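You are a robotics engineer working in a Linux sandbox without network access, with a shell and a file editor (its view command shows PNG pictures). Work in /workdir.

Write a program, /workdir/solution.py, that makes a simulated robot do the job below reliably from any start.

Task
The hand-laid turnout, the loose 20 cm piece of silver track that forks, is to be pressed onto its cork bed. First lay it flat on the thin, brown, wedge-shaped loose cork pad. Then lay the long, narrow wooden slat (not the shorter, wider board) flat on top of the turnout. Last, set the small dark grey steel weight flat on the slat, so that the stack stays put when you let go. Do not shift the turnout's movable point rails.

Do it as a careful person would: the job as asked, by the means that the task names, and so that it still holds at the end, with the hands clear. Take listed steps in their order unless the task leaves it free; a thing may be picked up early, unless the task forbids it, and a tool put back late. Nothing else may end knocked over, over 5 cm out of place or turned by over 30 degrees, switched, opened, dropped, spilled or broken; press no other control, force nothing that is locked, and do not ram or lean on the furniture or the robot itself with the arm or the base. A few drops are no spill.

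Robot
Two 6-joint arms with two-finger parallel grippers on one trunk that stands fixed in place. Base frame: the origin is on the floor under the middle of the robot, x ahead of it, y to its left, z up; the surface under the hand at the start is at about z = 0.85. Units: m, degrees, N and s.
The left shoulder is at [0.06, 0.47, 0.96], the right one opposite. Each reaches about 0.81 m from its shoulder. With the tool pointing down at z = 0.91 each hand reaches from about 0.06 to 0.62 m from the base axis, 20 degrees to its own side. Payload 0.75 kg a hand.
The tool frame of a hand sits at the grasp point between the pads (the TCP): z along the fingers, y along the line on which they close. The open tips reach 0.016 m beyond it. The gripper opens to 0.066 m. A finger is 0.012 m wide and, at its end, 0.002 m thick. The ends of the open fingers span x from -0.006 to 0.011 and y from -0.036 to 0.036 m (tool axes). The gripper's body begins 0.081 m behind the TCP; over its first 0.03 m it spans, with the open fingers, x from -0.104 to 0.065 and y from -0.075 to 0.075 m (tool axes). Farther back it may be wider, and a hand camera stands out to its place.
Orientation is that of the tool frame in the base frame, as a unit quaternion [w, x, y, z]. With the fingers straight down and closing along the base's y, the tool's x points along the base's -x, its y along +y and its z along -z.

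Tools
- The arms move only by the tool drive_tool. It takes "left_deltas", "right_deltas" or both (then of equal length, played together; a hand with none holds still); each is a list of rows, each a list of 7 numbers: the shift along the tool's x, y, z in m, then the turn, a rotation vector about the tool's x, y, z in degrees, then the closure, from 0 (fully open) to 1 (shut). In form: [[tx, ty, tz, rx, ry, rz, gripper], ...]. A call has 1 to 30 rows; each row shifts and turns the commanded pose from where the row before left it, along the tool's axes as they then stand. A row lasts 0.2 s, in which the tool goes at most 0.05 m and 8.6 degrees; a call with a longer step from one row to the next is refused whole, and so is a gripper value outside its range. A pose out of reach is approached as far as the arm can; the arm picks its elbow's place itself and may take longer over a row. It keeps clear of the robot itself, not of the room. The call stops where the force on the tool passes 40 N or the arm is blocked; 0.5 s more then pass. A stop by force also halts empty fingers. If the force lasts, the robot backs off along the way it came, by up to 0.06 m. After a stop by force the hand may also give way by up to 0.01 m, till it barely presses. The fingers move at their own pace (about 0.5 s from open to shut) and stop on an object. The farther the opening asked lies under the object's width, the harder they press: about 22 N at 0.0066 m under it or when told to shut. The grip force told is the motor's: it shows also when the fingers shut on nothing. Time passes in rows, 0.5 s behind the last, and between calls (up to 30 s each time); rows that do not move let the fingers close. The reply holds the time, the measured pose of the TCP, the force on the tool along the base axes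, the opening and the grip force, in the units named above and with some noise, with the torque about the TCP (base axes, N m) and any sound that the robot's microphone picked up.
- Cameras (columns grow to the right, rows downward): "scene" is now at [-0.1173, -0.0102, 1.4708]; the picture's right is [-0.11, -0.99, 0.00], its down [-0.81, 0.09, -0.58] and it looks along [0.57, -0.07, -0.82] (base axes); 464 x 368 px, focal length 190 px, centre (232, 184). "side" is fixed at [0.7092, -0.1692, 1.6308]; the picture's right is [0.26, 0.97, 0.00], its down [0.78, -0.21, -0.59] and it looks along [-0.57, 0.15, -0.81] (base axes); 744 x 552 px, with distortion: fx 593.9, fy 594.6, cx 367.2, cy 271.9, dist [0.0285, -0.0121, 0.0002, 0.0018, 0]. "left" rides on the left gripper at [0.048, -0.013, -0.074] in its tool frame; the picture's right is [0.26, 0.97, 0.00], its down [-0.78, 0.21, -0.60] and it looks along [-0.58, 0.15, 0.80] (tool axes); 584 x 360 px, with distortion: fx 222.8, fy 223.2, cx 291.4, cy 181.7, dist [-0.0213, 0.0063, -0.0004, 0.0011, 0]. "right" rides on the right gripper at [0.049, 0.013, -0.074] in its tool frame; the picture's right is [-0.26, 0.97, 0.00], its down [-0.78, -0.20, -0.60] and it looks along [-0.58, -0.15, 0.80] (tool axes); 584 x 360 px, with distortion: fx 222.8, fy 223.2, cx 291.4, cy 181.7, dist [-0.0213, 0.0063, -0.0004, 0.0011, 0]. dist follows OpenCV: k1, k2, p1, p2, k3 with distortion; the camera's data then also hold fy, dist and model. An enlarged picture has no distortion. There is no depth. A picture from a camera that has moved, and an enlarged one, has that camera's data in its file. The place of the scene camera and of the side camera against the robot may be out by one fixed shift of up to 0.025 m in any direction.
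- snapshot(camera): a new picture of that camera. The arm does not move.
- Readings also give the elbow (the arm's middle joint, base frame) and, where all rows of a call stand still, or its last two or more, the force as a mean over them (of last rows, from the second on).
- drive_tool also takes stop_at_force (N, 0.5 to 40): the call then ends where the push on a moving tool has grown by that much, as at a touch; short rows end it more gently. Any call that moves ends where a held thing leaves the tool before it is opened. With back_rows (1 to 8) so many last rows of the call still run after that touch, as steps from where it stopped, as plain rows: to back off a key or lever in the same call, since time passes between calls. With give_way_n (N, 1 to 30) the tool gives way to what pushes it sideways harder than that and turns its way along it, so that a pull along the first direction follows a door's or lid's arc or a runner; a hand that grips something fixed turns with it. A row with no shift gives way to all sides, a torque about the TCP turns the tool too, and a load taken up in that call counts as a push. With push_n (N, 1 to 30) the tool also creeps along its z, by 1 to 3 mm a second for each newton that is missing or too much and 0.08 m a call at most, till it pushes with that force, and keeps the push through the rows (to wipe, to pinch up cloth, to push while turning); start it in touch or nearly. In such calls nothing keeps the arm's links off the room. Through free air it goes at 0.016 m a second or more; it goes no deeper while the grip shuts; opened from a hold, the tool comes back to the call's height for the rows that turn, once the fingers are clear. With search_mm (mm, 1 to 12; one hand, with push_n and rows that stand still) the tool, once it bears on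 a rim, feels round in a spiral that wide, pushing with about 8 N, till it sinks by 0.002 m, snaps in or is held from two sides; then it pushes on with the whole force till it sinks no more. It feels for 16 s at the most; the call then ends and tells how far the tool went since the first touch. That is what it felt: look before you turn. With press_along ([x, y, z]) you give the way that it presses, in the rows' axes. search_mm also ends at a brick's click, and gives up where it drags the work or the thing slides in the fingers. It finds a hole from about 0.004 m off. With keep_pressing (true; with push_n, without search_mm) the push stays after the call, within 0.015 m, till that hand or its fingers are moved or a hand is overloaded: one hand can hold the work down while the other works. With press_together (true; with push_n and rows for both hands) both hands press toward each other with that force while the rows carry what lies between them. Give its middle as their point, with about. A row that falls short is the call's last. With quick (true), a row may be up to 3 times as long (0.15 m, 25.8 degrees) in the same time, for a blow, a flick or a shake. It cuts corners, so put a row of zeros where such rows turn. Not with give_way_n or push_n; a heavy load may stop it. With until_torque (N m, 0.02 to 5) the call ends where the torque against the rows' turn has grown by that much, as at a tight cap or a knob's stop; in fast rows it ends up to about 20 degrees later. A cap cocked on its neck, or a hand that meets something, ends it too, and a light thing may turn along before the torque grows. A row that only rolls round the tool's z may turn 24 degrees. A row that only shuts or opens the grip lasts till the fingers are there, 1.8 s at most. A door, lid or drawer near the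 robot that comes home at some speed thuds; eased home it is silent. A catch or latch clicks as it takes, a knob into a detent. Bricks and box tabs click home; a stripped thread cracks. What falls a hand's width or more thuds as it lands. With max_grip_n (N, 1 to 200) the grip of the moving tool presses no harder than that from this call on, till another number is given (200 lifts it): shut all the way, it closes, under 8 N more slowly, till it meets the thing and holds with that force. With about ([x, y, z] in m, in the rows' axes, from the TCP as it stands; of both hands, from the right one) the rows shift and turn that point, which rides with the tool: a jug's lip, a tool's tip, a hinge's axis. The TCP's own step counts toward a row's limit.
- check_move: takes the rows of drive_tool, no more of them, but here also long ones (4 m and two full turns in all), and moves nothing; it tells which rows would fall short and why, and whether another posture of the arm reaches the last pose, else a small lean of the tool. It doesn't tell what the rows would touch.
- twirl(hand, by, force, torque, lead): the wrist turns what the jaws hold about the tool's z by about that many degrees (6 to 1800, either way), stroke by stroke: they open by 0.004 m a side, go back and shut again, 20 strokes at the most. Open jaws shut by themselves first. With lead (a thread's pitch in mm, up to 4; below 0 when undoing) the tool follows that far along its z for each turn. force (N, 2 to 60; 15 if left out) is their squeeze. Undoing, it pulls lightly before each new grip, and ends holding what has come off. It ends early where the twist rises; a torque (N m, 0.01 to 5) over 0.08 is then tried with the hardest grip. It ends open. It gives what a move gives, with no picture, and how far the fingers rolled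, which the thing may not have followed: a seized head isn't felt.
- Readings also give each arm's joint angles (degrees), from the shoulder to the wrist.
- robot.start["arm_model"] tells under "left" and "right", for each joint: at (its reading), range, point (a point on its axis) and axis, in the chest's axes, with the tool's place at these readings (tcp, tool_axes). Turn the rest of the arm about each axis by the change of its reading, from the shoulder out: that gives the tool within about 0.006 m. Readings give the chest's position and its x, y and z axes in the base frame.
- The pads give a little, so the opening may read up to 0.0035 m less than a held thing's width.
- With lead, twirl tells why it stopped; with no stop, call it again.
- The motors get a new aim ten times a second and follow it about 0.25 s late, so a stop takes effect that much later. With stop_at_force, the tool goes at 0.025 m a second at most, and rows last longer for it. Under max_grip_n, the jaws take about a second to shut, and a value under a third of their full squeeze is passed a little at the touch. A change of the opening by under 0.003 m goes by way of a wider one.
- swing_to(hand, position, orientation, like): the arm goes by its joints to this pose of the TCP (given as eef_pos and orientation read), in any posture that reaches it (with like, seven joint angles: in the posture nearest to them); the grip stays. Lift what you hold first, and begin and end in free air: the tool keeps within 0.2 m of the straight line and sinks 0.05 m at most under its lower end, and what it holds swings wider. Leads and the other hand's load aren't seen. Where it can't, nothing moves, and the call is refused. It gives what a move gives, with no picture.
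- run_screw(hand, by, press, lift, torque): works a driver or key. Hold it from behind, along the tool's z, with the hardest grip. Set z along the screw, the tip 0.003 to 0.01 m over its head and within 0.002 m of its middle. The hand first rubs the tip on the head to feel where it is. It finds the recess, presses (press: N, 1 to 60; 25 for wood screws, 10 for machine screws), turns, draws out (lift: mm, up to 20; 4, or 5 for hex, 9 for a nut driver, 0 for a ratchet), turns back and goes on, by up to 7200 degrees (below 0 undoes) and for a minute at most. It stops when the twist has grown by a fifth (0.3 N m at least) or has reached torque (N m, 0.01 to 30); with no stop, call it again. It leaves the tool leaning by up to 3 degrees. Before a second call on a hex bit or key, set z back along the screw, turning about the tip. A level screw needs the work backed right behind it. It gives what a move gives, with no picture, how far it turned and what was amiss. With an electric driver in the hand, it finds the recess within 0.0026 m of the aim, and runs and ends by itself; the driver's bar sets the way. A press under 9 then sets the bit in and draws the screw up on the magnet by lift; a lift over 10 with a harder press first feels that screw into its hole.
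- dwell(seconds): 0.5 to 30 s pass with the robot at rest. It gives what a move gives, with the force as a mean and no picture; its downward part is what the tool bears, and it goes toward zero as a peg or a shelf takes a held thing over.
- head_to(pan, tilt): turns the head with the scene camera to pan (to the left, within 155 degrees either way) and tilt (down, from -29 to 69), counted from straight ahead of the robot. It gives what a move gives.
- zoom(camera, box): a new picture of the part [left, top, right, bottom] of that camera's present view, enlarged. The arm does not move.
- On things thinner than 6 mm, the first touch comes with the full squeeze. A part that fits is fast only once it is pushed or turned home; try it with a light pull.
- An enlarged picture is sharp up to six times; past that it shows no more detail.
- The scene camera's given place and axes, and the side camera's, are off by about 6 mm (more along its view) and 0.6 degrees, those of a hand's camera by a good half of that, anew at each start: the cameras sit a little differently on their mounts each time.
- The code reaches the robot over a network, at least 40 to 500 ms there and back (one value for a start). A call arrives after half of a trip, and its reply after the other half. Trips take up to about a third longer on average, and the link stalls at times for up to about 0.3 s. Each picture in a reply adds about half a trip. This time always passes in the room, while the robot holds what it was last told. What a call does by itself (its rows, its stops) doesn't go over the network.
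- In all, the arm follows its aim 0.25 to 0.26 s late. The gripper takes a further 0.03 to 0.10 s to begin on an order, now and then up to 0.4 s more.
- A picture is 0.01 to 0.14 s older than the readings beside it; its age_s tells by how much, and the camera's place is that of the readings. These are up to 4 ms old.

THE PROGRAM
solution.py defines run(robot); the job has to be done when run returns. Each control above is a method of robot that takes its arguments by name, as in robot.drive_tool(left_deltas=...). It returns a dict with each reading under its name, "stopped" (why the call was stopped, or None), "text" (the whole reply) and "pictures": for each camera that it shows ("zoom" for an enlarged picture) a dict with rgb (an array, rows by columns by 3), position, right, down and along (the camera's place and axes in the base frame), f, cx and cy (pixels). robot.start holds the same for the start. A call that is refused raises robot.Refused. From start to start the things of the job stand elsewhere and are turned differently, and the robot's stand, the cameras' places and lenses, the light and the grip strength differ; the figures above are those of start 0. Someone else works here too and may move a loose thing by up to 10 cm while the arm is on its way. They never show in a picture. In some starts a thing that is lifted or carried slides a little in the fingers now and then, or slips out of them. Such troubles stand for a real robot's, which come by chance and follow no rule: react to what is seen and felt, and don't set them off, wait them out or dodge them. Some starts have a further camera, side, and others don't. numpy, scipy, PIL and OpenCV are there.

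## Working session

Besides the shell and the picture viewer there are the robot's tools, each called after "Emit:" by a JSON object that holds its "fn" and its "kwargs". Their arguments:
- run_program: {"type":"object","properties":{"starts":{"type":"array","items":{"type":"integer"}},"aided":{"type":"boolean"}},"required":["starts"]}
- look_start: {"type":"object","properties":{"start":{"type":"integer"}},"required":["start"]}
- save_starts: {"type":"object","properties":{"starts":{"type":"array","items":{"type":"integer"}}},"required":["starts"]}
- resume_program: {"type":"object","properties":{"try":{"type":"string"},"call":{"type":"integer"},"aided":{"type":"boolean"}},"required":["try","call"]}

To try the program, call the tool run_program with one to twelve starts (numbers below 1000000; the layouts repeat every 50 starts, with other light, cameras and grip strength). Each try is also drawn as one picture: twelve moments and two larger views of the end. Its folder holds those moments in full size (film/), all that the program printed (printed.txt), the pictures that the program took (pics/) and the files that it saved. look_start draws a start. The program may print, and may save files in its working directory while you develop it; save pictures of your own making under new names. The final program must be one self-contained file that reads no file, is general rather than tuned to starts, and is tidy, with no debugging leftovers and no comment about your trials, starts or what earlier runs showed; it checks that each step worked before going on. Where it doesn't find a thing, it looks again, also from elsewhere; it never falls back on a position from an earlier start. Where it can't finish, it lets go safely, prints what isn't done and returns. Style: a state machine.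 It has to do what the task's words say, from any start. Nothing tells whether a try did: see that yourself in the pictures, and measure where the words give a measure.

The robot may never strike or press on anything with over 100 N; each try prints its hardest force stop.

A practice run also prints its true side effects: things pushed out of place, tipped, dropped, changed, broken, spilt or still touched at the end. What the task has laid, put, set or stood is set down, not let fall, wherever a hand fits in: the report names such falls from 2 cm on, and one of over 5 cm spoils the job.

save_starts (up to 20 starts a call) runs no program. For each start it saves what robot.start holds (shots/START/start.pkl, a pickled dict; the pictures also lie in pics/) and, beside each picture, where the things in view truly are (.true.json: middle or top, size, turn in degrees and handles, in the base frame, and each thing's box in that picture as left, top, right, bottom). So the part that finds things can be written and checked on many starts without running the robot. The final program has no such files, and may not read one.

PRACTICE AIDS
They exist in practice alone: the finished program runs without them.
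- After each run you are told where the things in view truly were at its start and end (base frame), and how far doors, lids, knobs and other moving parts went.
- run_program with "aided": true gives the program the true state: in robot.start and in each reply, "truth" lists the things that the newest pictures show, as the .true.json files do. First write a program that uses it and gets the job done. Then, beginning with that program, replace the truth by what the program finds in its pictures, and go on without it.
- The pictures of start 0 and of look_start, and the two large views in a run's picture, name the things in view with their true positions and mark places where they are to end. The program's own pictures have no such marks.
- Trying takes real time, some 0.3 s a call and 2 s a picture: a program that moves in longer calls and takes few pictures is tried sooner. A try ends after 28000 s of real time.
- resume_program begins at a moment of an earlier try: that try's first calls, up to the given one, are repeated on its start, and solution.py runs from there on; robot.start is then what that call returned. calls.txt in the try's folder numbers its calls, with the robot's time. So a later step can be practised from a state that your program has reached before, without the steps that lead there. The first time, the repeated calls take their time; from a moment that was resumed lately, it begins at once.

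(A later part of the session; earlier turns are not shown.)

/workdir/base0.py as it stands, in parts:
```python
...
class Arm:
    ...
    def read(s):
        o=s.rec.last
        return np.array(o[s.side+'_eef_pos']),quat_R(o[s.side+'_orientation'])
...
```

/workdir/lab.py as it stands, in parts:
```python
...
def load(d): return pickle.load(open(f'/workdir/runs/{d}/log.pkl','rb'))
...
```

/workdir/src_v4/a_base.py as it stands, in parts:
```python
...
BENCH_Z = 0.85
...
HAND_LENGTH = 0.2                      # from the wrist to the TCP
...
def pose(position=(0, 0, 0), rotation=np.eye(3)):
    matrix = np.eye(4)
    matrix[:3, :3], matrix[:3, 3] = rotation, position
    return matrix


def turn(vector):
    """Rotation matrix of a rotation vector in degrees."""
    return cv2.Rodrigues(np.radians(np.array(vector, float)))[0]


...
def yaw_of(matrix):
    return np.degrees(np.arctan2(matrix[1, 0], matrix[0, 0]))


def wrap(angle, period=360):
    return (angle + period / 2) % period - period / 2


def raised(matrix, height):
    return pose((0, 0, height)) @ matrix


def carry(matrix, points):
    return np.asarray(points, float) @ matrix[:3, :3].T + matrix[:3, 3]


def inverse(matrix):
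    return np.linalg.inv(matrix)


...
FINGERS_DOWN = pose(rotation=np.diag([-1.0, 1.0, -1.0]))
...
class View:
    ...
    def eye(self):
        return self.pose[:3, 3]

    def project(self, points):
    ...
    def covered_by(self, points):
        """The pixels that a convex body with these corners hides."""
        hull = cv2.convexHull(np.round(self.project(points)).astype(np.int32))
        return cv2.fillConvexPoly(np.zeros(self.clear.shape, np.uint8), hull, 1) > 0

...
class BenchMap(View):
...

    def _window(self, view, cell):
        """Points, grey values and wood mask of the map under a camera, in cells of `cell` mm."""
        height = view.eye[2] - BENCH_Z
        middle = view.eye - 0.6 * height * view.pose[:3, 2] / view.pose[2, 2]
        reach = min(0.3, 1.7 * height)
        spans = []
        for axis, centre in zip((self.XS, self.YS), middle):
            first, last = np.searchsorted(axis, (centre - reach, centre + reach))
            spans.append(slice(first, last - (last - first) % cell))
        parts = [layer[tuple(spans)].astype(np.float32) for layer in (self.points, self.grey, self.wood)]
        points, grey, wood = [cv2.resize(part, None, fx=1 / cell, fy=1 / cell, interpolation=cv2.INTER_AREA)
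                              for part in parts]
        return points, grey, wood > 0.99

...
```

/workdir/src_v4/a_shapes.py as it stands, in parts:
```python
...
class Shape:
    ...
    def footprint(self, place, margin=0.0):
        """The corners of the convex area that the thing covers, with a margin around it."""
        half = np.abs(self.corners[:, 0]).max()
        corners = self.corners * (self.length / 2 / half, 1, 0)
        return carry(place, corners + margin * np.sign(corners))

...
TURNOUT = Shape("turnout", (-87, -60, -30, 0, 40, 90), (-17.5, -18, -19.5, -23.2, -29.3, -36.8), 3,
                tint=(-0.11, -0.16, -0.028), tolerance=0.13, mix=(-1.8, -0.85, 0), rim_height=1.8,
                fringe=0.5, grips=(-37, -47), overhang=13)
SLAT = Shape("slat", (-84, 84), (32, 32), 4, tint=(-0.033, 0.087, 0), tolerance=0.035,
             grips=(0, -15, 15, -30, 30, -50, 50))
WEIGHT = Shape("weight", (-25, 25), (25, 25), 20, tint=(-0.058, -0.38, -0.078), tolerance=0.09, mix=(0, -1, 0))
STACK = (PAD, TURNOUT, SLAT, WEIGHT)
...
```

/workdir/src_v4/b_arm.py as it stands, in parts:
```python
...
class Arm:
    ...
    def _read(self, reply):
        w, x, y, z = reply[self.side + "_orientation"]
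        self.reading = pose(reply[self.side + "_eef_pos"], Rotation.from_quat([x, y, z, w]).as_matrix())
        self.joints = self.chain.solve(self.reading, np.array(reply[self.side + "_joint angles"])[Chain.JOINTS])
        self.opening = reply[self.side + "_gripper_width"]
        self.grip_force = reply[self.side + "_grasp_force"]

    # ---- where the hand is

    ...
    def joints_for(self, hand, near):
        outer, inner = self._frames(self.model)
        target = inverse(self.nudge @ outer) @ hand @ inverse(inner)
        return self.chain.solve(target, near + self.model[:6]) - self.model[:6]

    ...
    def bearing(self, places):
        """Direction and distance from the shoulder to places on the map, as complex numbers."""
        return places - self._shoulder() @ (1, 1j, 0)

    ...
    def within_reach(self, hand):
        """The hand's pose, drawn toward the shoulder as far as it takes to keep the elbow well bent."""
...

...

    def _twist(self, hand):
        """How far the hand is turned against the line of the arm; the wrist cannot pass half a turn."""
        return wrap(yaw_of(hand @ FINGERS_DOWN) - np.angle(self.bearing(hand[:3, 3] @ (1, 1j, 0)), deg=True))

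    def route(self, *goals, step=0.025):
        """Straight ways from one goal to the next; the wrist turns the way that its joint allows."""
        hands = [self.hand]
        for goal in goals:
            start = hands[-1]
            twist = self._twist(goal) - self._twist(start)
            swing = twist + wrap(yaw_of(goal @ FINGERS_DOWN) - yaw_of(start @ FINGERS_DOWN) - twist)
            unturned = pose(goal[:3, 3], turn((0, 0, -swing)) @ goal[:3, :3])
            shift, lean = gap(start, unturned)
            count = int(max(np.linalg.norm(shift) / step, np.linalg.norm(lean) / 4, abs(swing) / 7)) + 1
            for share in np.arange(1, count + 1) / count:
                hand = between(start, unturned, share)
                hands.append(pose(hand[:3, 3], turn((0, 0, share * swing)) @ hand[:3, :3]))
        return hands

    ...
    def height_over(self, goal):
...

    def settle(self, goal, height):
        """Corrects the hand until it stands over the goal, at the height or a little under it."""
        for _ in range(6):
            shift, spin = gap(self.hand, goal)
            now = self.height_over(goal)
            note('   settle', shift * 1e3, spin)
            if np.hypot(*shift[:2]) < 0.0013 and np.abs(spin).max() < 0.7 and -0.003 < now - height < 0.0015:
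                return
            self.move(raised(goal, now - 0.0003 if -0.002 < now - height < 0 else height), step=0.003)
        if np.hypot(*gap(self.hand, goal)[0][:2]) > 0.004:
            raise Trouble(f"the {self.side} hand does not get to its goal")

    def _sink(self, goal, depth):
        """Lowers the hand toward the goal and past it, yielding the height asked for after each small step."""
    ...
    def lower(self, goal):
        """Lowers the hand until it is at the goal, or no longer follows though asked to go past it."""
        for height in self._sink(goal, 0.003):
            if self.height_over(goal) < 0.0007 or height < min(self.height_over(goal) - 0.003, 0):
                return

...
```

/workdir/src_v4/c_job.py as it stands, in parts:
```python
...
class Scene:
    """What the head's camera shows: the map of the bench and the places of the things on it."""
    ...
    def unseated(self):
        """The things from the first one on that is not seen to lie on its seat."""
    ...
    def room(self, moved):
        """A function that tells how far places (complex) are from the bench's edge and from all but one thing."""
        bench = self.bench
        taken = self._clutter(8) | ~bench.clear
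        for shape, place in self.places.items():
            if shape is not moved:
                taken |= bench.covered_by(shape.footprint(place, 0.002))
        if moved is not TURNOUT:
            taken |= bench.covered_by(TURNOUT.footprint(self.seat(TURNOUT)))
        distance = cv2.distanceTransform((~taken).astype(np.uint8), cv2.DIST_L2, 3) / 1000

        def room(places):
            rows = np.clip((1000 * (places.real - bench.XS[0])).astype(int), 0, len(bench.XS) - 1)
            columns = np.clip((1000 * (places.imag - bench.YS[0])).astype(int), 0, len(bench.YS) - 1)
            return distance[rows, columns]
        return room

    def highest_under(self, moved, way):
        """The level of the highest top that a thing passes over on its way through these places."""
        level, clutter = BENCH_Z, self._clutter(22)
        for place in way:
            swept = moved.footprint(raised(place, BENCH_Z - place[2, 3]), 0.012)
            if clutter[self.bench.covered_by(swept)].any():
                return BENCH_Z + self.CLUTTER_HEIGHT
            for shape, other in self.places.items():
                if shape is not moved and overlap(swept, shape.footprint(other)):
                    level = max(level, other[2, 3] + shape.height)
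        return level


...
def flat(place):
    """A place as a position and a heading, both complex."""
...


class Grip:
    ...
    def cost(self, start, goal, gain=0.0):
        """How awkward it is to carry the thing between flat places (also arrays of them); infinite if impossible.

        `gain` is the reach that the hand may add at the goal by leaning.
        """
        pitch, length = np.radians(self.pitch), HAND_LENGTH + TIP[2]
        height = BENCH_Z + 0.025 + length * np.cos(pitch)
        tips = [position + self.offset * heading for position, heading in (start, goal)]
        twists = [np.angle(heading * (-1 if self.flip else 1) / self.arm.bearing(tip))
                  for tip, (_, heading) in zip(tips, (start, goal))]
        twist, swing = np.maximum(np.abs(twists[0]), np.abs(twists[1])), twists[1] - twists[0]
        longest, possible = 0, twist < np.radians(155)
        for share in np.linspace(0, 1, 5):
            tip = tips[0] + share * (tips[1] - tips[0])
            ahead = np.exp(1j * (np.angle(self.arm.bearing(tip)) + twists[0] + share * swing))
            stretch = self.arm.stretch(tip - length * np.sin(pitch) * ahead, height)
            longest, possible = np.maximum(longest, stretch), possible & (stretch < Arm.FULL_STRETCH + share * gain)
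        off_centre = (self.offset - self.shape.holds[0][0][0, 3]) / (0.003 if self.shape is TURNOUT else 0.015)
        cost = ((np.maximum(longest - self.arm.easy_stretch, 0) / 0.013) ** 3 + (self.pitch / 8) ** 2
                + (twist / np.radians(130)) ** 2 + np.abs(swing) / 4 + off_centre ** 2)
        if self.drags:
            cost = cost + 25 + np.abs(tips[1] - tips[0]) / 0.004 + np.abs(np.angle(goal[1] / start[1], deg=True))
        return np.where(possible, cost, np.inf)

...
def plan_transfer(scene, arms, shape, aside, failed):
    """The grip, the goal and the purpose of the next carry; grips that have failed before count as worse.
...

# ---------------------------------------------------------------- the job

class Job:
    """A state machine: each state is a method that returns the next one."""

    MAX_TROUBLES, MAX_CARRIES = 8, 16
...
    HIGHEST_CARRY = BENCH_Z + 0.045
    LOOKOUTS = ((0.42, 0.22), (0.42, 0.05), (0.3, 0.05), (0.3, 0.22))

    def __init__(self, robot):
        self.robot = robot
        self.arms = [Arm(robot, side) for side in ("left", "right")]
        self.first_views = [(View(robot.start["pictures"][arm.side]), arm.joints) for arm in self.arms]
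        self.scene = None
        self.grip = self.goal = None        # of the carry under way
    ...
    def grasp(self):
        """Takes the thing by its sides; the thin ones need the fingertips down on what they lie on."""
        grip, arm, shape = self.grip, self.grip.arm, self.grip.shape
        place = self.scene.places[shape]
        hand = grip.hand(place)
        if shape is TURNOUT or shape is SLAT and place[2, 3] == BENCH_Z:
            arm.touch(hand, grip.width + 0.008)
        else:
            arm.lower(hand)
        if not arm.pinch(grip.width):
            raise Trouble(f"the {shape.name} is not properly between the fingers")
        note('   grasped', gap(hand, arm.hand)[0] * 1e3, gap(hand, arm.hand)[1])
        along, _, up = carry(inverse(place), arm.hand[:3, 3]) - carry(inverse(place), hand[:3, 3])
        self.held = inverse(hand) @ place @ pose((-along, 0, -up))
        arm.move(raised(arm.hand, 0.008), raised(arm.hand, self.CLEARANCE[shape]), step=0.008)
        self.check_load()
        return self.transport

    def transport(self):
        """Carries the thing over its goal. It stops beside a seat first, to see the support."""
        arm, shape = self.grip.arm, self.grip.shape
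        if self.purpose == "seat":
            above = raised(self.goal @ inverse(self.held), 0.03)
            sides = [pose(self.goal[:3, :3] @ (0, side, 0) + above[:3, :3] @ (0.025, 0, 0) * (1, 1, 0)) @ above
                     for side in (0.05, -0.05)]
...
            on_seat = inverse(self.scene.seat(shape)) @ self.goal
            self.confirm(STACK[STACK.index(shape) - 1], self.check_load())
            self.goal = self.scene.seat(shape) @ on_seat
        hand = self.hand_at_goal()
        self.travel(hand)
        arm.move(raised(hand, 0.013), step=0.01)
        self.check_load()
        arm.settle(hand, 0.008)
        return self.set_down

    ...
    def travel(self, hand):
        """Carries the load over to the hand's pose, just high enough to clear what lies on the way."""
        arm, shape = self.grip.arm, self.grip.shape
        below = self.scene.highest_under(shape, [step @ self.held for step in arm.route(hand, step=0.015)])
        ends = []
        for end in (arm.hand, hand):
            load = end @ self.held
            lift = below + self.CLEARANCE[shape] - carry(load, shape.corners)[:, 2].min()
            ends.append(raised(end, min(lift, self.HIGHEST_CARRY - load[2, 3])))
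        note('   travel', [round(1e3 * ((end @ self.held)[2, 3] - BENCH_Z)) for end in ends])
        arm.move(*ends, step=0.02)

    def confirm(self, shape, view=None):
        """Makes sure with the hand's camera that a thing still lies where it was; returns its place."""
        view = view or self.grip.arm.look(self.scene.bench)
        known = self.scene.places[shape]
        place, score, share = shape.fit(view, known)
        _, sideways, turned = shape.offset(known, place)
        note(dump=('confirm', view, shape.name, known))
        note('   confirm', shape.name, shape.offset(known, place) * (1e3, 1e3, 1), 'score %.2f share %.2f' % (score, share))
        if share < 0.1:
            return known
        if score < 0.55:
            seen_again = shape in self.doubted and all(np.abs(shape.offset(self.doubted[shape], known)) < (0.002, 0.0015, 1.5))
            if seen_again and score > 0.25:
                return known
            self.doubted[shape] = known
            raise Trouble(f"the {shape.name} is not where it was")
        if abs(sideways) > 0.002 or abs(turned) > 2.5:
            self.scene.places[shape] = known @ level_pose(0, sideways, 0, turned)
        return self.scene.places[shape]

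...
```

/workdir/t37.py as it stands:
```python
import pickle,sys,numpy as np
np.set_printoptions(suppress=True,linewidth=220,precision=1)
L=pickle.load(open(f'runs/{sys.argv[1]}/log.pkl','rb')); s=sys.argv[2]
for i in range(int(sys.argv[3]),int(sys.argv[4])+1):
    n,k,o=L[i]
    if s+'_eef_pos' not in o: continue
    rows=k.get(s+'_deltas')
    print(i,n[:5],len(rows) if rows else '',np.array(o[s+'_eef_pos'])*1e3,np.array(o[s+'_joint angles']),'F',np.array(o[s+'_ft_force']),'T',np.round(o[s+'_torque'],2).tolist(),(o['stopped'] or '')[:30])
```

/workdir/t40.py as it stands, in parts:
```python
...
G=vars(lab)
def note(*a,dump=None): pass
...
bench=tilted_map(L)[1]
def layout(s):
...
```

```bash
cd /workdir && python3 tr.py 015_start10 180 240 look,rub,pinch,find,settle,confirm | cut -c1-200 | grep -v "^2[01][0-9] drive  down.*\]$"; python3 t37.py 015_start10 left 192 203;  python3 tr.py 015_start24 128 147 look,rub,pinch,find,settle,confirm | cut -c1-200; grep PLAN runs/015_start10/trace.txt runs/015_start24/trace.txt | cut -c20-140
```

```text
180 drive  down 3.3 [-1.68 0.17 2.48] [0.03 0.2 0.26]
181 drive  down 1.4 [-1.68 0.17 0.99] [0.22 0.32 0.26]
182 drive  down -0.0 [-1.48 0.16 0.39] [0.22 0.33 0.26]
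183 drive   << W(359, 260, 860, 66.0, 0, 20)
184 drive  squeeze 24.7 31.9 ; grasped [-0.79 -0.15 -0.82] [0.03 0.2 0. ]
185 drive   << W(358, 261, 860, 66.0, 0, 20)
186 snaps transport ; travel [13, 13]
187 drive   << W(316, 81, 860, 45.0, 0, 20)
188 drive   << W(315, 80, 860, 45.0, 0, 20)
190 drive   << W(315, 79, 860, 45.0, 0, 20)
195 drive set_down
196 drive  down 7.8 [-0.08 -1.41 11.72] [-0.41 -0.1 -0.16]  << W(315, 78, 860, 45.0, 0, 20)
197 drive  down 5.2 [ 0.11 -1.82 11.01] [-0.68 -0.35 -0.16]
198 drive  down 3.5 [ 0. -1.83 10.1 ] [-0.89 -0.44 -0.16]
199 drive  down 2.3 [ 0.1 -1.83 10.1 ] [-0.89 -0.44 -0.16]
201 drive  down 0.3 [ 0.3 -1.93 9.6 ] [-0.99 -0.49 -0.16]  << W(316, 78, 860, 45.0, 0, 20)
202 drive  down -0.7 [ 0.4 -2.04 9.49] [-1.05 -0.64 -0.17] ; landed [ 0.62 -2.39 9.48] [-1.05 -0.64 -0.17] ;let_go
205 swing survey
207 zoom decide ;PLAN weight right offset 0.0 flip 0 pitch 16 seat [ 0.45 -0.05 0.86] -9 cost 5.9 ;approach
212 drive grasp
220 drive  down 0.0 [0.22 0.23 3.37] [ 0.07 0.05 -0.31]
221 drive  down -1.0 [0.32 0.53 3.77] [ 0.07 0.05 -0.3 ]
222 drive   << W(315, 78, 860, 45.0, 0, 20)
223 drive  squeeze 24.3 31.9 ; grasped [0.27 0.02 2.28] [ 0.2 -0.05 -0.08]
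224 drive   << W(315, 77, 870, 45.0, 0, 20)
225 snaps transport ; travel [23, 23]
226 drive   << W(421, -89, 875, -9.0, 2, 22)
227 snaps  travel [23, 23]
228 drive   << W(455, -45, 879, -9.0, 2, 22)
229 drive   << W(454, -43, 878, -9.0, 2, 22)
231 drive   << W(453, -42, 873, -9.0, 2, 22)
232 drive   << W(454, -43, 871, -9.0, 2, 22)
233 drive set_down  << W(455, -44, 873, -9.0, 2, 22)
234 drive  down 4.3 [ 0.52 -1.05 4.64] [-0.17 0.02 -0.02]  << W(456, -44, 871, -9.0, 2, 21)
235 drive  down 2.8 [ 0.53 -0.77 4.52] [-0.2 -0.11 0.08]  << S(455, -42, 858, -9.0, 0, 5) W(456, -43, 871, -9.0, 1, 21)
236 drive  down 1.8 [ 0.63 -0.57 4.42] [-0.2 -0.11 0.08]  << T(456, -50, 854, -99.0, 90, 3) W(456, -43, 870, -9.0, 1, 21)
237 drive  down 0.8 [0.95 0.09 4.1 ] [-0.11 -0.34 0.08]  << T(456, -50, 854, -98.0, 90, 3)
238 drive  down -0.2 [1.38 0.67 4.12] [ 0.13 -0.47 -0.13] ; landed [1.57 0.72 4.13] [ 0.13 -0.47 -0.13] ;let_go  << T(456, -50, 854, -98.0, 90, 4) S(455, -41, 858, -9.0, 0, 5) W(456, -42, 870, -9.0, 1
239 drive   << T(456, -50, 854, -98.0, 90, 3) S(455, -41, 858, -9.0, 0, 4) W(456, -42, 870, -9.0, 0, 20)
192 drive 3 [311.2  75.1 880.1] [ 57.3  27.    0.   86.7   0.5  65.1 -73.7] F [ 5.5 -6.4 20. ] T [0.47, 0.33, 0.01] 
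193 drive 3 [311.2  74.9 880.2] [ 57.4  27.2   0.   86.3   0.5  65.6 -73.7] F [-8.4 15.4  6.4] T [-0.38, -0.13, 0.0] 
194 drive 3 [311.3  74.9 880.1] [ 57.4  27.2   0.   86.3   0.5  65.6 -73.6] F [ 4.4 -4.5 19.2] T [0.37, 0.27, 0.02] 
195 drive 3 [311.3  74.8 880. ] [ 57.4  27.2   0.   86.3   0.5  65.5 -73.6] F [ 4.4 -3.9 20.9] T [0.44, 0.23, 0.04] 
196 drive 4 [311.4  74.7 880. ] [ 57.4  27.2   0.   86.4   0.5  65.4 -73.6] F [ 3.8 -4.4 22.1] T [0.46, 0.24, 0.02] 
197 drive 5 [311.6  74.3 879.3] [ 57.4  27.1   0.   86.8   0.5  64.9 -73.6] F [ 4.9 -6.2 24.1] T [0.51, 0.24, -0.01] 
198 drive 5 [311.5  74.3 878.4] [ 57.4  27.    0.   87.    0.5  64.5 -73.6] F [ 4.4 -8.5 26. ] T [0.6, 0.15, 0.01] 
199 drive 5 [311.6  74.3 878.4] [ 57.4  27.    0.   87.    0.5  64.4 -73.7] F [-3.4  5.  20.2] T [-0.04, -0.15, -0.01] 
200 drive 6 [311.6  74.2 878.4] [ 57.3  27.    0.   87.    0.6  64.4 -73.8] F [-9.8 13.3 20.1] T [-0.07, -0.17, 0.02] 
201 drive 6 [311.8  74.2 877.9] [ 57.3  27.    0.   87.1   0.5  64.1 -73.7] F [ 2.  -4.9 29. ] T [0.49, 0.42, 0.01] 
202 drive 7 [311.9  74.1 877.8] [ 57.3  27.    0.   87.1   0.5  64.1 -73.7] F [-3.5  3.4 25.6] T [0.62, 0.17, 0.05] 
203 drive 1 [311.7  76.5 865.5] [ 57.2  28.4   0.   87.3   0.5  63.8 -73.9] F [-0.9  0.3 13.1] T [0.33, 0.12, -0.02] 
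128 drive   << W(465, 204, 868, 69.0, 1, 20)
129 snaps transport ; travel [13, 13]  << W(465, 204, 868, 69.0, 1, 21)
130 drive   << W(343, 14, 860, 90.0, 0, 20)
131 drive   << W(343, 13, 860, 90.0, 0, 20)
137 drive   << W(342, 13, 860, 90.0, 0, 20)
138 drive set_down
139 drive  down 7.8 [ 2.04 0.5 11.58] [-0.31 -0.26 -0.11]
140 drive  down 5.2 [ 2.04 0.4 11.58] [-0.31 -0.26 -0.11]
141 drive  down 3.5 [ 2.07 -0.19 10.33] [-0.45 -0.43 -0.01]
142 drive  down 2.3 [ 1.97 -0.59 9.94] [-0.46 -0.43 -0.09]
143 drive  down 1.3 [ 1.89 -1.18 9.52] [-0.53 -0.52 -0.09]  << W(342, 12, 860, 90.0, 0, 20)
144 drive  down 0.3 [ 1.72 -1.99 7.28] [-0.77 -0.61 -0.07]
145 drive  down -0.7 [ 1.63 -2.29 6.78] [-0.77 -0.61 -0.07] ; landed [ 1.83 -2.54 6.75] [-0.77 -0.61 -0.07] ;let_go
147 drive   << W(340, 11, 860, 87.0, 0, 20)
ace.txt:  8   4.6 PLAN turnout left offset -0.037 flip 0 pitch 0 spot [0.36 0.01 0.85] 15 cost 17.9
ace.txt: 31  55.7 PLAN turnout left offset -0.037 flip 180 pitch 0 spot [0.36 0.01 0.85] 15 cost 18.5
ace.txt: 63 105.1 PLAN turnout right offset -0.037 flip 0 pitch 0 seat [ 0.45 -0.04  0.85] -12 cost 9.5
ace.txt: 92 148.0 PLAN slat left offset 0.0 flip 0 pitch 0 spot [0.35 0.03 0.85] 0 cost 13.8
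ace.txt:130 208.7 PLAN slat right offset -0.015 flip 0 pitch 16 seat [ 0.45 -0.05  0.86] -12 cost 5.5
ace.txt:169 265.4 PLAN weight left offset 0.0 flip 180 pitch 0 spot [0.31 0.07 0.85] 45 cost 14.3
ace.txt:207 329.3 PLAN weight right offset 0.0 flip 0 pitch 16 seat [ 0.45 -0.05  0.86] -9 cost 5.9
ace.txt:  8   4.9 PLAN turnout right offset -0.037 flip 180 pitch 0 seat [ 0.45 -0.16  0.85] -157 cost 6.3
ace.txt: 41  78.2 PLAN slat left offset 0.015 flip 180 pitch 16 spot [ 0.38 -0.03  0.85] 120 cost 14.1
ace.txt: 50 101.1 PLAN slat left offset 0.0 flip 180 pitch 0 spot [0.35 0.01 0.85] 75 cost 9.4
ace.txt: 77 150.2 PLAN slat right offset 0.0 flip 0 pitch 8 seat [ 0.44 -0.17  0.86] 23 cost 1.2
ace.txt:112 203.8 PLAN weight left offset 0.0 flip 180 pitch 0 spot [0.34 0.   0.85] 90 cost 9.0
ace.txt:150 268.1 PLAN weight right offset 0.0 flip 0 pitch 8 seat [ 0.44 -0.17  0.86] 25 cost 1.2
```

```bash
cd /workdir && cat > t45.py <<'E'
import pickle,glob,re,sys,numpy as np
NM={'turnout':'hand-laid turnout','slat':'wooden slat','weight':'steel gluing weight'}
rows=[]; F=[]
for d in sorted(sum([glob.glob(f'runs/{r}_start*') for r in sys.argv[1:]],[])):
    L=pickle.load(open(d+'/log.pkl','rb'))
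    ev=[(int(m[1]),m[2]) for m in (re.match(r'\s*(\d+)\s+[\d.]+ (.*)',l) for l in open(d+'/trace.txt')) if m]
    S=[]; cur={}
    for n,k,o in L:
        for t in o.get('truth') or []: cur[t['name']]=t
        S.append(dict(cur))
    for j,(i,l) in enumerate(ev):
        if not l.startswith('PLAN'): continue
        w=l.split(); nm=NM[w[1]]; seg=[]
        for i2,l2 in ev[j+1:]:
            if l2.startswith('PLAN') or l2=='survey': break
            seg.append((i2,l2))
        tv=[(a,b) for a,b in seg if 'travel' in b]; bad=[a for a,b in seg if 'TROUBLE' in b]
        out=[]
        for a,b in tv:
            if bad and a+1>=bad[0]: break
            t=S[a+1][nm]; out.append('%s:%.0f/%.0f'%(re.findall(r'\d+',b)[-1],1e3*(t['foot_top_z'][0]-.85),1e3*(t['foot_top_z'][1]-t['foot_top_z'][0])))
        if out: rows.append((w[1],round(float(w[4])*1e3),int(w[8]),d[5:],*out))
        for a,b in seg:
            m=re.match(r'\s*down (\S+) \[(.*?)\]',b)
            if m: F.append((float(m[2].split()[2]),float(m[1]),L[a][2][w[2]+'_ft_force'][2],L[a][2][w[2]+'_joint angles'][3],d[5:],a))
for nm in ('slat','weight'):
    print(nm); print('; '.join('o%d p%d %s'%(r[1],r[2],' '.join(r[4:])) for r in sorted(rows) if r[0]==nm))
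a=np.array([f[:4] for f in F]); free=(a[:,0]>2.5)&(a[:,0]-a[:,1]<2.5)
print('free Fz',free.sum(),np.percentile(a[free,2],[0,5,50,95,99,100]))
for lo,hi in ((2.5,4),(4,6),(6,20)):
    m=(a[:,0]-a[:,1]>lo)&(a[:,0]-a[:,1]<=hi); print(lo,hi,m.sum(),np.sort(a[m,2]).round().tolist()[::max(1,m.sum()//25)])
E
python3 t45.py 013 015
```

```text
slat
o-15 p16 20:7/23 20:8/22; o-15 p16 20:19/5 20:19/5; o0 p0 14:13/6; o0 p0 14:14/4 20:19/5; o0 p0 20:14/6 20:15/5; o0 p0 34:29/5; o0 p0 14:12/5; o0 p0 20:19/15 20:21/15; o0 p0 14:14/5; o0 p0 20:18/5 20:20/5; o0 p0 20:19/4 20:21/5; o0 p0 45:45/5; o0 p0 14:12/5; o0 p0 20:18/5 20:20/5; o0 p0 14:13/5; o0 p0 20:16/5 20:22/4; o0 p0 34:33/5; o0 p0 14:14/5 20:22/5; o0 p0 14:15/5; o0 p0 20:18/5 20:21/4; o0 p0 34:32/6; o0 p0 14:13/5; o0 p0 34:33/5; o0 p0 20:17/5 20:21/5; o0 p0 20:17/7 20:20/5; o0 p0 34:33/5; o0 p0 20:19/6 20:21/5; o0 p0 20:19/5 20:21/6; o0 p0 34:33/5; o0 p8 20:18/5 20:19/5; o0 p8 14:14/5 20:21/5; o0 p8 20:19/5 20:21/5; o0 p16 20:18/6 20:18/5; o0 p16 14:13/6; o0 p16 34:33/5; o15 p-8 14:14/5 20:19/5; o15 p16 34:22/10 20:10/6; o15 p16 34:23/9 20:12/7; o15 p16 34:25/8 20:12/6; o15 p16 34:25/9 20:13/7; o15 p16 34:26/9 20:11/6; o15 p16 34:27/8 20:11/5; o15 p16 34:28/9 20:14/4; o15 p16 34:33/6 20:18/6; o15 p16 34:22/18; o15 p16 14:14/5; o15 p24 20:21/5 20:19/5
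weight
o0 p0 13:11/20 23:22/21; o0 p0 13:5/20; o0 p0 23:19/20; o0 p0 23:19/21; o0 p0 23:20/20; o0 p0 23:21/20; o0 p0 23:21/20; o0 p0 23:21/20; o0 p0 23:22/20; o0 p0 23:23/20; o0 p0 13:6/21; o0 p0 23:14/23 23:15/22; o0 p0 13:9/21; o0 p0 23:20/20 23:21/20; o0 p0 13:4/21; o0 p0 23:22/20 23:24/20; o0 p0 13:9/21; o0 p0 23:20/20 23:22/20; o0 p0 23:17/21 23:21/20; o0 p0 13:7/20 23:22/21; o0 p0 13:9/20; o0 p0 13:0/20; o0 p0 13:11/20; o0 p0 13:0/20; o0 p0 13:10/20; o0 p0 23:20/21 23:19/20; o0 p0 13:14/20; o0 p0 23:17/21 23:19/21; o0 p0 13:11/20; o0 p0 23:18/21 23:23/20; o0 p0 13:9/20; o0 p0 23:20/20 23:22/20; o0 p0 13:0/20; o0 p0 13:10/20; o0 p0 23:19/20 23:21/21; o0 p0 13:10/21; o0 p8 23:19/21 23:22/20; o0 p8 13:4/22 23:17/21; o0 p8 23:17/23 23:22/23; o0 p8 23:20/21 23:22/20; o0 p8 23:19/20 23:23/20; o0 p8 23:20/20 23:21/20; o0 p16 13:13/20 23:23/20; o0 p16 13:11/20; o0 p16 23:14/22 23:18/22
free Fz 535 [-9.    -1.23   5.3    7.1    9.632 11.7  ]
2.5 4 73 [-6.0, -3.0, -3.0, -2.0, -2.0, -2.0, 0.0, 1.0, 2.0, 3.0, 4.0, 5.0, 5.0, 5.0, 6.0, 6.0, 7.0, 7.0, 7.0, 8.0, 8.0, 9.0, 9.0, 9.0, 10.0, 10.0, 11.0, 11.0, 11.0, 12.0, 12.0, 13.0, 13.0, 13.0, 14.0, 15.0, 22.0]
4 6 7 [-6.0, -6.0, -4.0, 8.0, 11.0, 12.0, 24.0]
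6 20 11 [15.0, 15.0, 19.0, 20.0, 20.0, 20.0, 20.0, 22.0, 26.0, 26.0, 29.0]
```

```bash
cd /workdir && python3 - <<'E'
def sub(path,old,new):
    s=open(path).read(); assert s.count(old)==1,(path,old,s.count(old)); open(path,'w').write(s.replace(old,new))
A,S,B,C='src/a_base.py','src/a_shapes.py','src/b_arm.py','src/c_job.py'
sub(A,'''    def _window(self, view, cell):''','''    def distance_to(self, mask):
        """A function that tells how far places (complex) are from the marked part of the map."""
        distance = cv2.distanceTransform((~mask).astype(np.uint8), cv2.DIST_L2, 3) / 1000

        def look_up(places):
            rows = np.clip((1000 * (places.real - self.XS[0])).astype(int), 0, len(self.XS) - 1)
            columns = np.clip((1000 * (places.imag - self.YS[0])).astype(int), 0, len(self.YS) - 1)
            return distance[rows, columns]
        return look_up

    def _window(self, view, cell):''')
s=open(C).read(); a=s.index('        distance = cv2.distanceTransform((~taken)'); b=s.index('    def highest_under')
open(C,'w').write(s[:a]+'        return bench.distance_to(taken)\n\n'+s[b:])
sub(B,'''        self.grip_force = reply[self.side + "_grasp_force"]
''','''        self.grip_force = reply[self.side + "_grasp_force"]
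        self.bears = reply[self.side + "_ft_force"][2] > 15     # more than the joints' friction accounts for
''')
sub(B,'''    def _twist(self, hand):''','''    def twist(self, hand):''')
sub(B,'''    def route(self, *goals, step=0.025):
        """Straight ways from one goal to the next; the wrist turns the way that its joint allows."""
        hands = [self.hand]
        for goal in goals:
            start = hands[-1]
            twist = self._twist(goal) - self._twist(start)
            swing = twist + wrap(yaw_of(goal @ FINGERS_DOWN) - yaw_of(start @ FINGERS_DOWN) - twist)
''','''    def swing(self, start, goal):
        """The hand's turn about the vertical between two poses, the way round that the wrist allows."""
        twist = self.twist(goal) - self.twist(start)
        return twist + wrap(yaw_of(goal @ FINGERS_DOWN) - yaw_of(start @ FINGERS_DOWN) - twist)

    def route(self, *goals, step=0.025):
        """The hand's poses on straight ways from one goal to the next."""
        hands = [self.hand]
        for goal in goals:
            start = hands[-1]
            swing = self.swing(start, goal)
''')
sub(B,'''            if np.hypot(*shift[:2]) < 0.0013 and np.abs(spin).max() < 0.7 and -0.003 < now - height < 0.0015:
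                return
''','''            aligned = np.hypot(*shift[:2]) < 0.0013 and np.abs(spin).max() < 0.7
            if self.bears or aligned and -0.003 < now - height < 0.0015:
                return
''')
sub(B,'''        """Corrects the hand until it stands over the goal, at the height or a little under it."""''','''        """Corrects the hand until it stands over the goal at about this height, or bears on something."""''')
sub(B,'''        """Lowers the hand until it is at the goal, or no longer follows though asked to go past it."""
        for height in self._sink(goal, 0.003):
            if self.height_over(goal) < 0.0007 or height < min(self.height_over(goal) - 0.003, 0):
''','''        """Lowers the hand until it is at the goal, bears on something, or stalls though asked to go past it."""
        for height in self._sink(goal, 0.003):
            if self.height_over(goal) < 0.0007 or self.bears or height < min(self.height_over(goal) - 0.003, 0):
''')
sub(C,'else 0.015)','else 0.01)')
sub(C,'''

# ---------------------------------------------------------------- the job
''','''

def plan_way(scene, grip, held, end):
    """The cost of the best way to carry a load to a pose of the hand, and the pose at that way's bend.

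    The load is to stay over the bench, and the turnout's far end, which may sag, clear of other things.
    """
    arm, start = grip.arm, grip.arm.hand
    first, last, swing = flat(start)[0], flat(end)[0], arm.swing(start, end)
    xs, ys, shares = np.meshgrid(*[np.linspace(-0.12, 0.12, 9)] * 2, np.linspace(0, 1, 5))
    bends, shares = (first + last) / 2 + (xs + 1j * ys).ravel(), shares.ravel()
    hands, turns = [np.vstack([np.linspace(begin, middle, 20), np.linspace(middle, finish, 20)])
                    for begin, middle, finish in ((first, bends, last), (0, shares * swing, swing))]

    def track(point):
        return hands + (point @ (1, 1j, 0) - first) * np.exp(1j * np.radians(turns))

    def length_near(point, distance):
        places = track(carry(start @ held, point))
        return (np.abs(np.diff(places, axis=0)) * (distance(places[1:]) < 0.012)).sum(0)

    cost = np.abs(bends - first) + np.abs(last - bends) + 0.02 * np.abs(shares - 0.5)
    cost += 20 * length_near((0, 0, 0), scene.bench.distance_to(~scene.bench.clear))
    if grip.shape is TURNOUT:
        room = scene.room(TURNOUT)
        cost += 3 * sum(length_near((0.095, side, 0), room) for side in (-0.014, 0.014))
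    wrist = carry(start, (0, 0, -HAND_LENGTH))
    stretch = arm.stretch(track(wrist), wrist[2])
    cost += 100 * np.maximum(stretch.max(0) - max(arm.easy_stretch + 0.02, stretch[[0, -1]].max()), 0)
    twists = arm.twist(start) + turns - np.angle(arm.bearing(hands) / arm.bearing(first), deg=True)
    cost += np.maximum(np.abs(twists).max(0) - 160, 0)
    bend, share = bends[cost.argmin()], shares[cost.argmin()]
    note('   way %.2f direct %.2f' % (cost.min(), cost[len(cost) // 2]), np.round(1e3 * (bend - (first + last) / 2)), share)
    return cost.min(), pose((bend.real, bend.imag, start[2, 3]), turn((0, 0, share * swing)) @ start[:3, :3])


# ---------------------------------------------------------------- the job
''')
sub(C,'''    CLEARANCE = {TURNOUT: 0.024, SLAT: 0.014, WEIGHT: 0.013}    # the turnout's far end may sag in the fingers
''','''    CLEARANCE = 0.024                       # under a load, which may sag or slide in the fingers
''')
sub(C,'raised(arm.hand, self.CLEARANCE[shape])','raised(arm.hand, self.CLEARANCE)')
sub(C,'''            self.travel(arm.within_reach(min(sides, key=lambda hand: abs(arm.bearing(flat(hand)[0])))))
''','''            self.travel(arm.within_reach(min(sides, key=lambda hand: 2 * abs(arm.bearing(flat(hand)[0]))
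                                             + plan_way(self.scene, self.grip, self.held, arm.within_reach(hand))[0])))
''')
s=open(C).read(); a=s.index('        below = self.scene.highest_under'); b=s.index('    def confirm')
open(C,'w').write(s[:a]+'''        way = [arm.hand, plan_way(self.scene, self.grip, self.held, hand)[1], hand]
        below = self.scene.highest_under(shape, [step @ self.held for step in arm.route(*way[1:], step=0.015)])
        for index, load in enumerate([step @ self.held for step in way]):
            lift = below + self.CLEARANCE - carry(load, shape.corners)[:, 2].min()
            way[index] = raised(way[index], min(lift, self.HIGHEST_CARRY - load[2, 3]))
        note('   travel', [round(1e3 * ((end @ self.held)[2, 3] - BENCH_Z)) for end in way])
        arm.move(*way, step=0.02)

'''+s[b:])
E
sh build.sh; cat > t46.py <<'E'
from t40 import *
import types
X=bench.points[...,0]; ims=[]
G['note']=lambda *a,dump=None: print(*a,end=' | ') if 'way' in a[0] else None
def sheet(ims,cols,out):
    while len(ims)%cols: ims.append(np.zeros_like(ims[0]))
    cv2.imwrite(out,np.vstack([np.hstack(ims[r:r+cols]) for r in range(0,len(ims),cols)]))
for s in range(30):
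    pl=layout(s); bench.clear=X>pl[TURNOUT][0,3]-0.12
    sc=Scene.__new__(Scene); sc.places=pl; sc.bench=bench; sc.earlier={}; sc._clutter=lambda size: X>0.6
    im=np.full(X.shape+(3,),235,np.uint8); im[~bench.clear]=90
    for k,col in zip(STACK,((40,90,160),(120,120,120),(80,200,220),(30,30,30))): im[bench.covered_by(k.footprint(pl[k]))]=col
    print(s,end=' ')
    while TURNOUT in sc.unseated():
        g,goal,p=plan_transfer(sc,arms,TURNOUT,False,[]); arm=g.arm
        hand=raised(g.hand(pl[TURNOUT]),0.024); held=inverse(g.hand(pl[TURNOUT]))@pl[TURNOUT]
        def at(h): arm.joints=arm.joints_for(h,arm.chain.rest); arm.nudge=np.eye(4); arm.nudge=h@inverse(arm.hand) if False else np.eye(4); type(arm).hand=property(lambda s:s._h); arm._h=h
        for a in arms: a._h=hand
        type(arm).hand=property(lambda s:s._h)
        j=Job.__new__(Job); j.scene,j.grip,j.held,j.goal,j.purpose=sc,g,held,goal,p
        def move(*goals,step=0):
            r=arm.route(*goals,step=0.01); arm._h=r[-1]
            for pt,col in (((0.095,0,0),(0,0,255)),((0,0,0),(255,0,0))):
                cv2.polylines(im,[np.int32([bench.project(carry(h@held,pt)) for h in r])],False,col,2)
        arm.move=move; arm.settle=lambda *a:None; j.confirm=lambda *a:None; j.check_load=lambda:None
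        j.transport(); pl[TURNOUT]=goal
    print()
    ims.append(cv2.putText(cv2.resize(np.ascontiguousarray(im[::-1,::-1][90:,270:900]),None,fx=.4,fy=.4,interpolation=cv2.INTER_AREA),str(s),(3,15),0,.5,(0,0,0)))
sheet(ims,6,'v/a.png')
E
time python3 t46.py | cut -c1-220
```

```text
0    way 0.28 direct 0.70 (60-60j) 0.5 |    way 0.20 direct 1.07 (-30+60j) 0.5 |    way 0.20 direct 1.07 (-30+60j) 0.5 |    way 0.06 direct 0.06 0j 0.5 | 
1    way 0.21 direct 0.55 (30+0j) 0.0 |    way 0.17 direct 0.54 (60-30j) 0.0 |    way 0.21 direct 0.55 (30+0j) 0.0 |    way 0.06 direct 0.06 0j 0.5 | 
2    way 0.19 direct 0.19 0j 0.5 |    way 0.34 direct 0.66 (-30-90j) 0.5 |    way 0.19 direct 0.19 0j 0.5 |    way 0.06 direct 0.06 0j 0.5 | 
3    way 0.22 direct 0.22 0j 0.5 |    way 0.24 direct 0.24 0j 0.5 |    way 0.22 direct 0.22 0j 0.5 |    way 0.06 direct 0.06 0j 0.5 | 
4    way 0.08 direct 0.38 (30+0j) 1.0 |    way 0.50 direct 0.98 -60j 0.0 |    way 0.17 direct 0.17 0j 0.5 |    way 0.17 direct 0.17 0j 0.5 |    way 0.06 direct 0.06 0j 0.5 | 
5    way 0.09 direct 0.09 0j 0.5 |    way 0.19 direct 0.55 -60j 0.5 |    way 0.19 direct 0.55 -60j 0.5 |    way 0.06 direct 0.06 0j 0.5 | 
6    way 0.27 direct 0.27 0j 0.5 |    way 0.27 direct 0.27 0j 0.5 |    way 0.27 direct 0.27 0j 0.5 |    way 0.06 direct 0.06 0j 0.5 | 
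7    way 0.19 direct 0.20 -30j 0.75 |    way 0.54 direct 0.80 -30j 0.5 |    way 0.19 direct 0.20 -30j 0.75 |    way 0.15 direct 0.23 (30+0j) 0.5 | 
8    way 0.08 direct 0.38 30j 1.0 |    way 0.22 direct 0.57 (-30-30j) 0.75 |    way 0.14 direct 0.14 0j 0.5 |    way 0.14 direct 0.14 0j 0.5 |    way 0.06 direct 0.06 0j 0.5 | 
9    way 0.17 direct 0.17 0j 0.5 |    way 0.24 direct 0.24 0j 0.5 |    way 0.17 direct 0.17 0j 0.5 |    way 0.06 direct 0.06 0j 0.5 | 
10    way 0.04 direct 0.04 0j 0.5 |    way 0.20 direct 0.20 0j 0.5 |    way 0.16 direct 0.53 (60-30j) 0.25 |    way 0.16 direct 0.53 (60-30j) 0.25 |    way 0.06 direct 0.06 0j 0.5 | 
11    way 0.09 direct 0.09 0j 0.5 |    way 0.18 direct 0.18 0j 0.5 |    way 0.18 direct 0.18 0j 0.5 |    way 0.06 direct 0.06 0j 0.5 | 
12    way 0.34 direct 0.42 -90j 1.0 |    way 0.23 direct 0.23 0j 0.5 |    way 0.34 direct 0.42 -90j 1.0 |    way 0.08 direct 0.08 0j 0.5 | 
13    way 0.12 direct 0.12 0j 0.5 |    way 0.19 direct 0.19 0j 0.5 |    way 0.12 direct 0.12 0j 0.5 |    way 0.06 direct 0.06 0j 0.5 | 
14    way 0.25 direct 0.25 0j 0.5 |    way 0.29 direct 0.29 0j 0.5 |    way 0.25 direct 0.25 0j 0.5 |    way 0.06 direct 0.06 0j 0.5 | 
15    way 0.10 direct 0.10 0j 0.5 |    way 0.55 direct 0.71 (-30-60j) 0.75 |    way 0.10 direct 0.10 0j 0.5 |    way 0.06 direct 0.06 0j 0.5 | 
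16    way 0.06 direct 0.06 0j 0.5 |    way 0.19 direct 0.19 0j 0.5 |    way 0.26 direct 0.26 0j 0.5 |    way 0.19 direct 0.19 0j 0.5 |    way 0.06 direct 0.06 0j 0.5 | 
17    way 0.18 direct 0.18 0j 0.5 |    way 0.15 direct 0.88 (-30+60j) 1.0 |    way 0.15 direct 0.88 (-30+60j) 1.0 |    way 0.06 direct 0.06 0j 0.5 | 
18    way 0.17 direct 0.17 0j 0.5 |    way 0.26 direct 0.26 0j 0.5 |    way 0.17 direct 0.17 0j 0.5 |    way 0.06 direct 0.06 0j 0.5 | 
19    way 0.21 direct 0.21 0j 0.5 |    way 0.16 direct 0.94 (30-60j) 0.25 |    way 0.16 direct 0.94 (30-60j) 0.25 |    way 0.06 direct 0.06 0j 0.5 | 
20    way 0.15 direct 0.21 (-30+30j) 0.5 |    way 0.25 direct 0.72 (60-90j) 0.25 |    way 0.25 direct 0.72 (60-90j) 0.25 |    way 0.06 direct 0.06 0j 0.5 | 
21    way 0.22 direct 0.31 -30j 0.75 |    way 0.52 direct 0.60 (-30-30j) 0.75 |    way 0.22 direct 0.31 -30j 0.75 |    way 0.17 direct 0.17 0j 0.5 | 
22    way 0.18 direct 0.20 (-30-30j) 0.75 |    way 0.34 direct 0.65 -60j 0.75 |    way 0.34 direct 0.65 -60j 0.75 |    way 0.28 direct 0.28 0j 0.5 | 
23    way 0.25 direct 0.72 (60-90j) 0.25 |    way 0.15 direct 0.89 (30-30j) 0.0 |    way 0.15 direct 0.89 (30-30j) 0.0 |    way 0.06 direct 0.06 0j 0.5 | 
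24    way 0.24 direct 0.70 (30-60j) 0.25 |    way 0.15 direct 0.98 (30-30j) 0.25 |    way 0.15 direct 0.98 (30-30j) 0.25 |    way 0.06 direct 0.06 0j 0.5 | 
25    way 0.29 direct 0.29 0j 0.5 |    way 0.27 direct 0.27 0j 0.5 |    way 0.29 direct 0.29 0j 0.5 |    way 0.06 direct 0.06 0j 0.5 | 
26    way 0.06 direct 0.06 0j 0.5 |    way 0.17 direct 0.55 (30+0j) 0.5 |    way 0.17 direct 0.55 (30+0j) 0.5 |    way 0.06 direct 0.06 0j 0.5 | 
27    way 1.03 direct 1.58 -120j 1.0 |    way 0.28 direct 0.28 0j 0.5 |    way 0.28 direct 0.28 0j 0.5 |    way 0.06 direct 0.06 0j 0.5 | 
28    way 0.23 direct 0.62 0j 0.0 |    way 0.17 direct 0.58 (30-30j) 0.0 |    way 0.23 direct 0.62 0j 0.0 |    way 0.06 direct 0.06 0j 0.5 | 
29    way 0.09 direct 0.09 0j 0.5 |    way 0.16 direct 0.16 0j 0.5 |    way 0.16 direct 0.16 0j 0.5 |    way 0.06 direct 0.06 0j 0.5 | 
real	0m23.822s
user	0m20.963s
sys	0m3.414s
```

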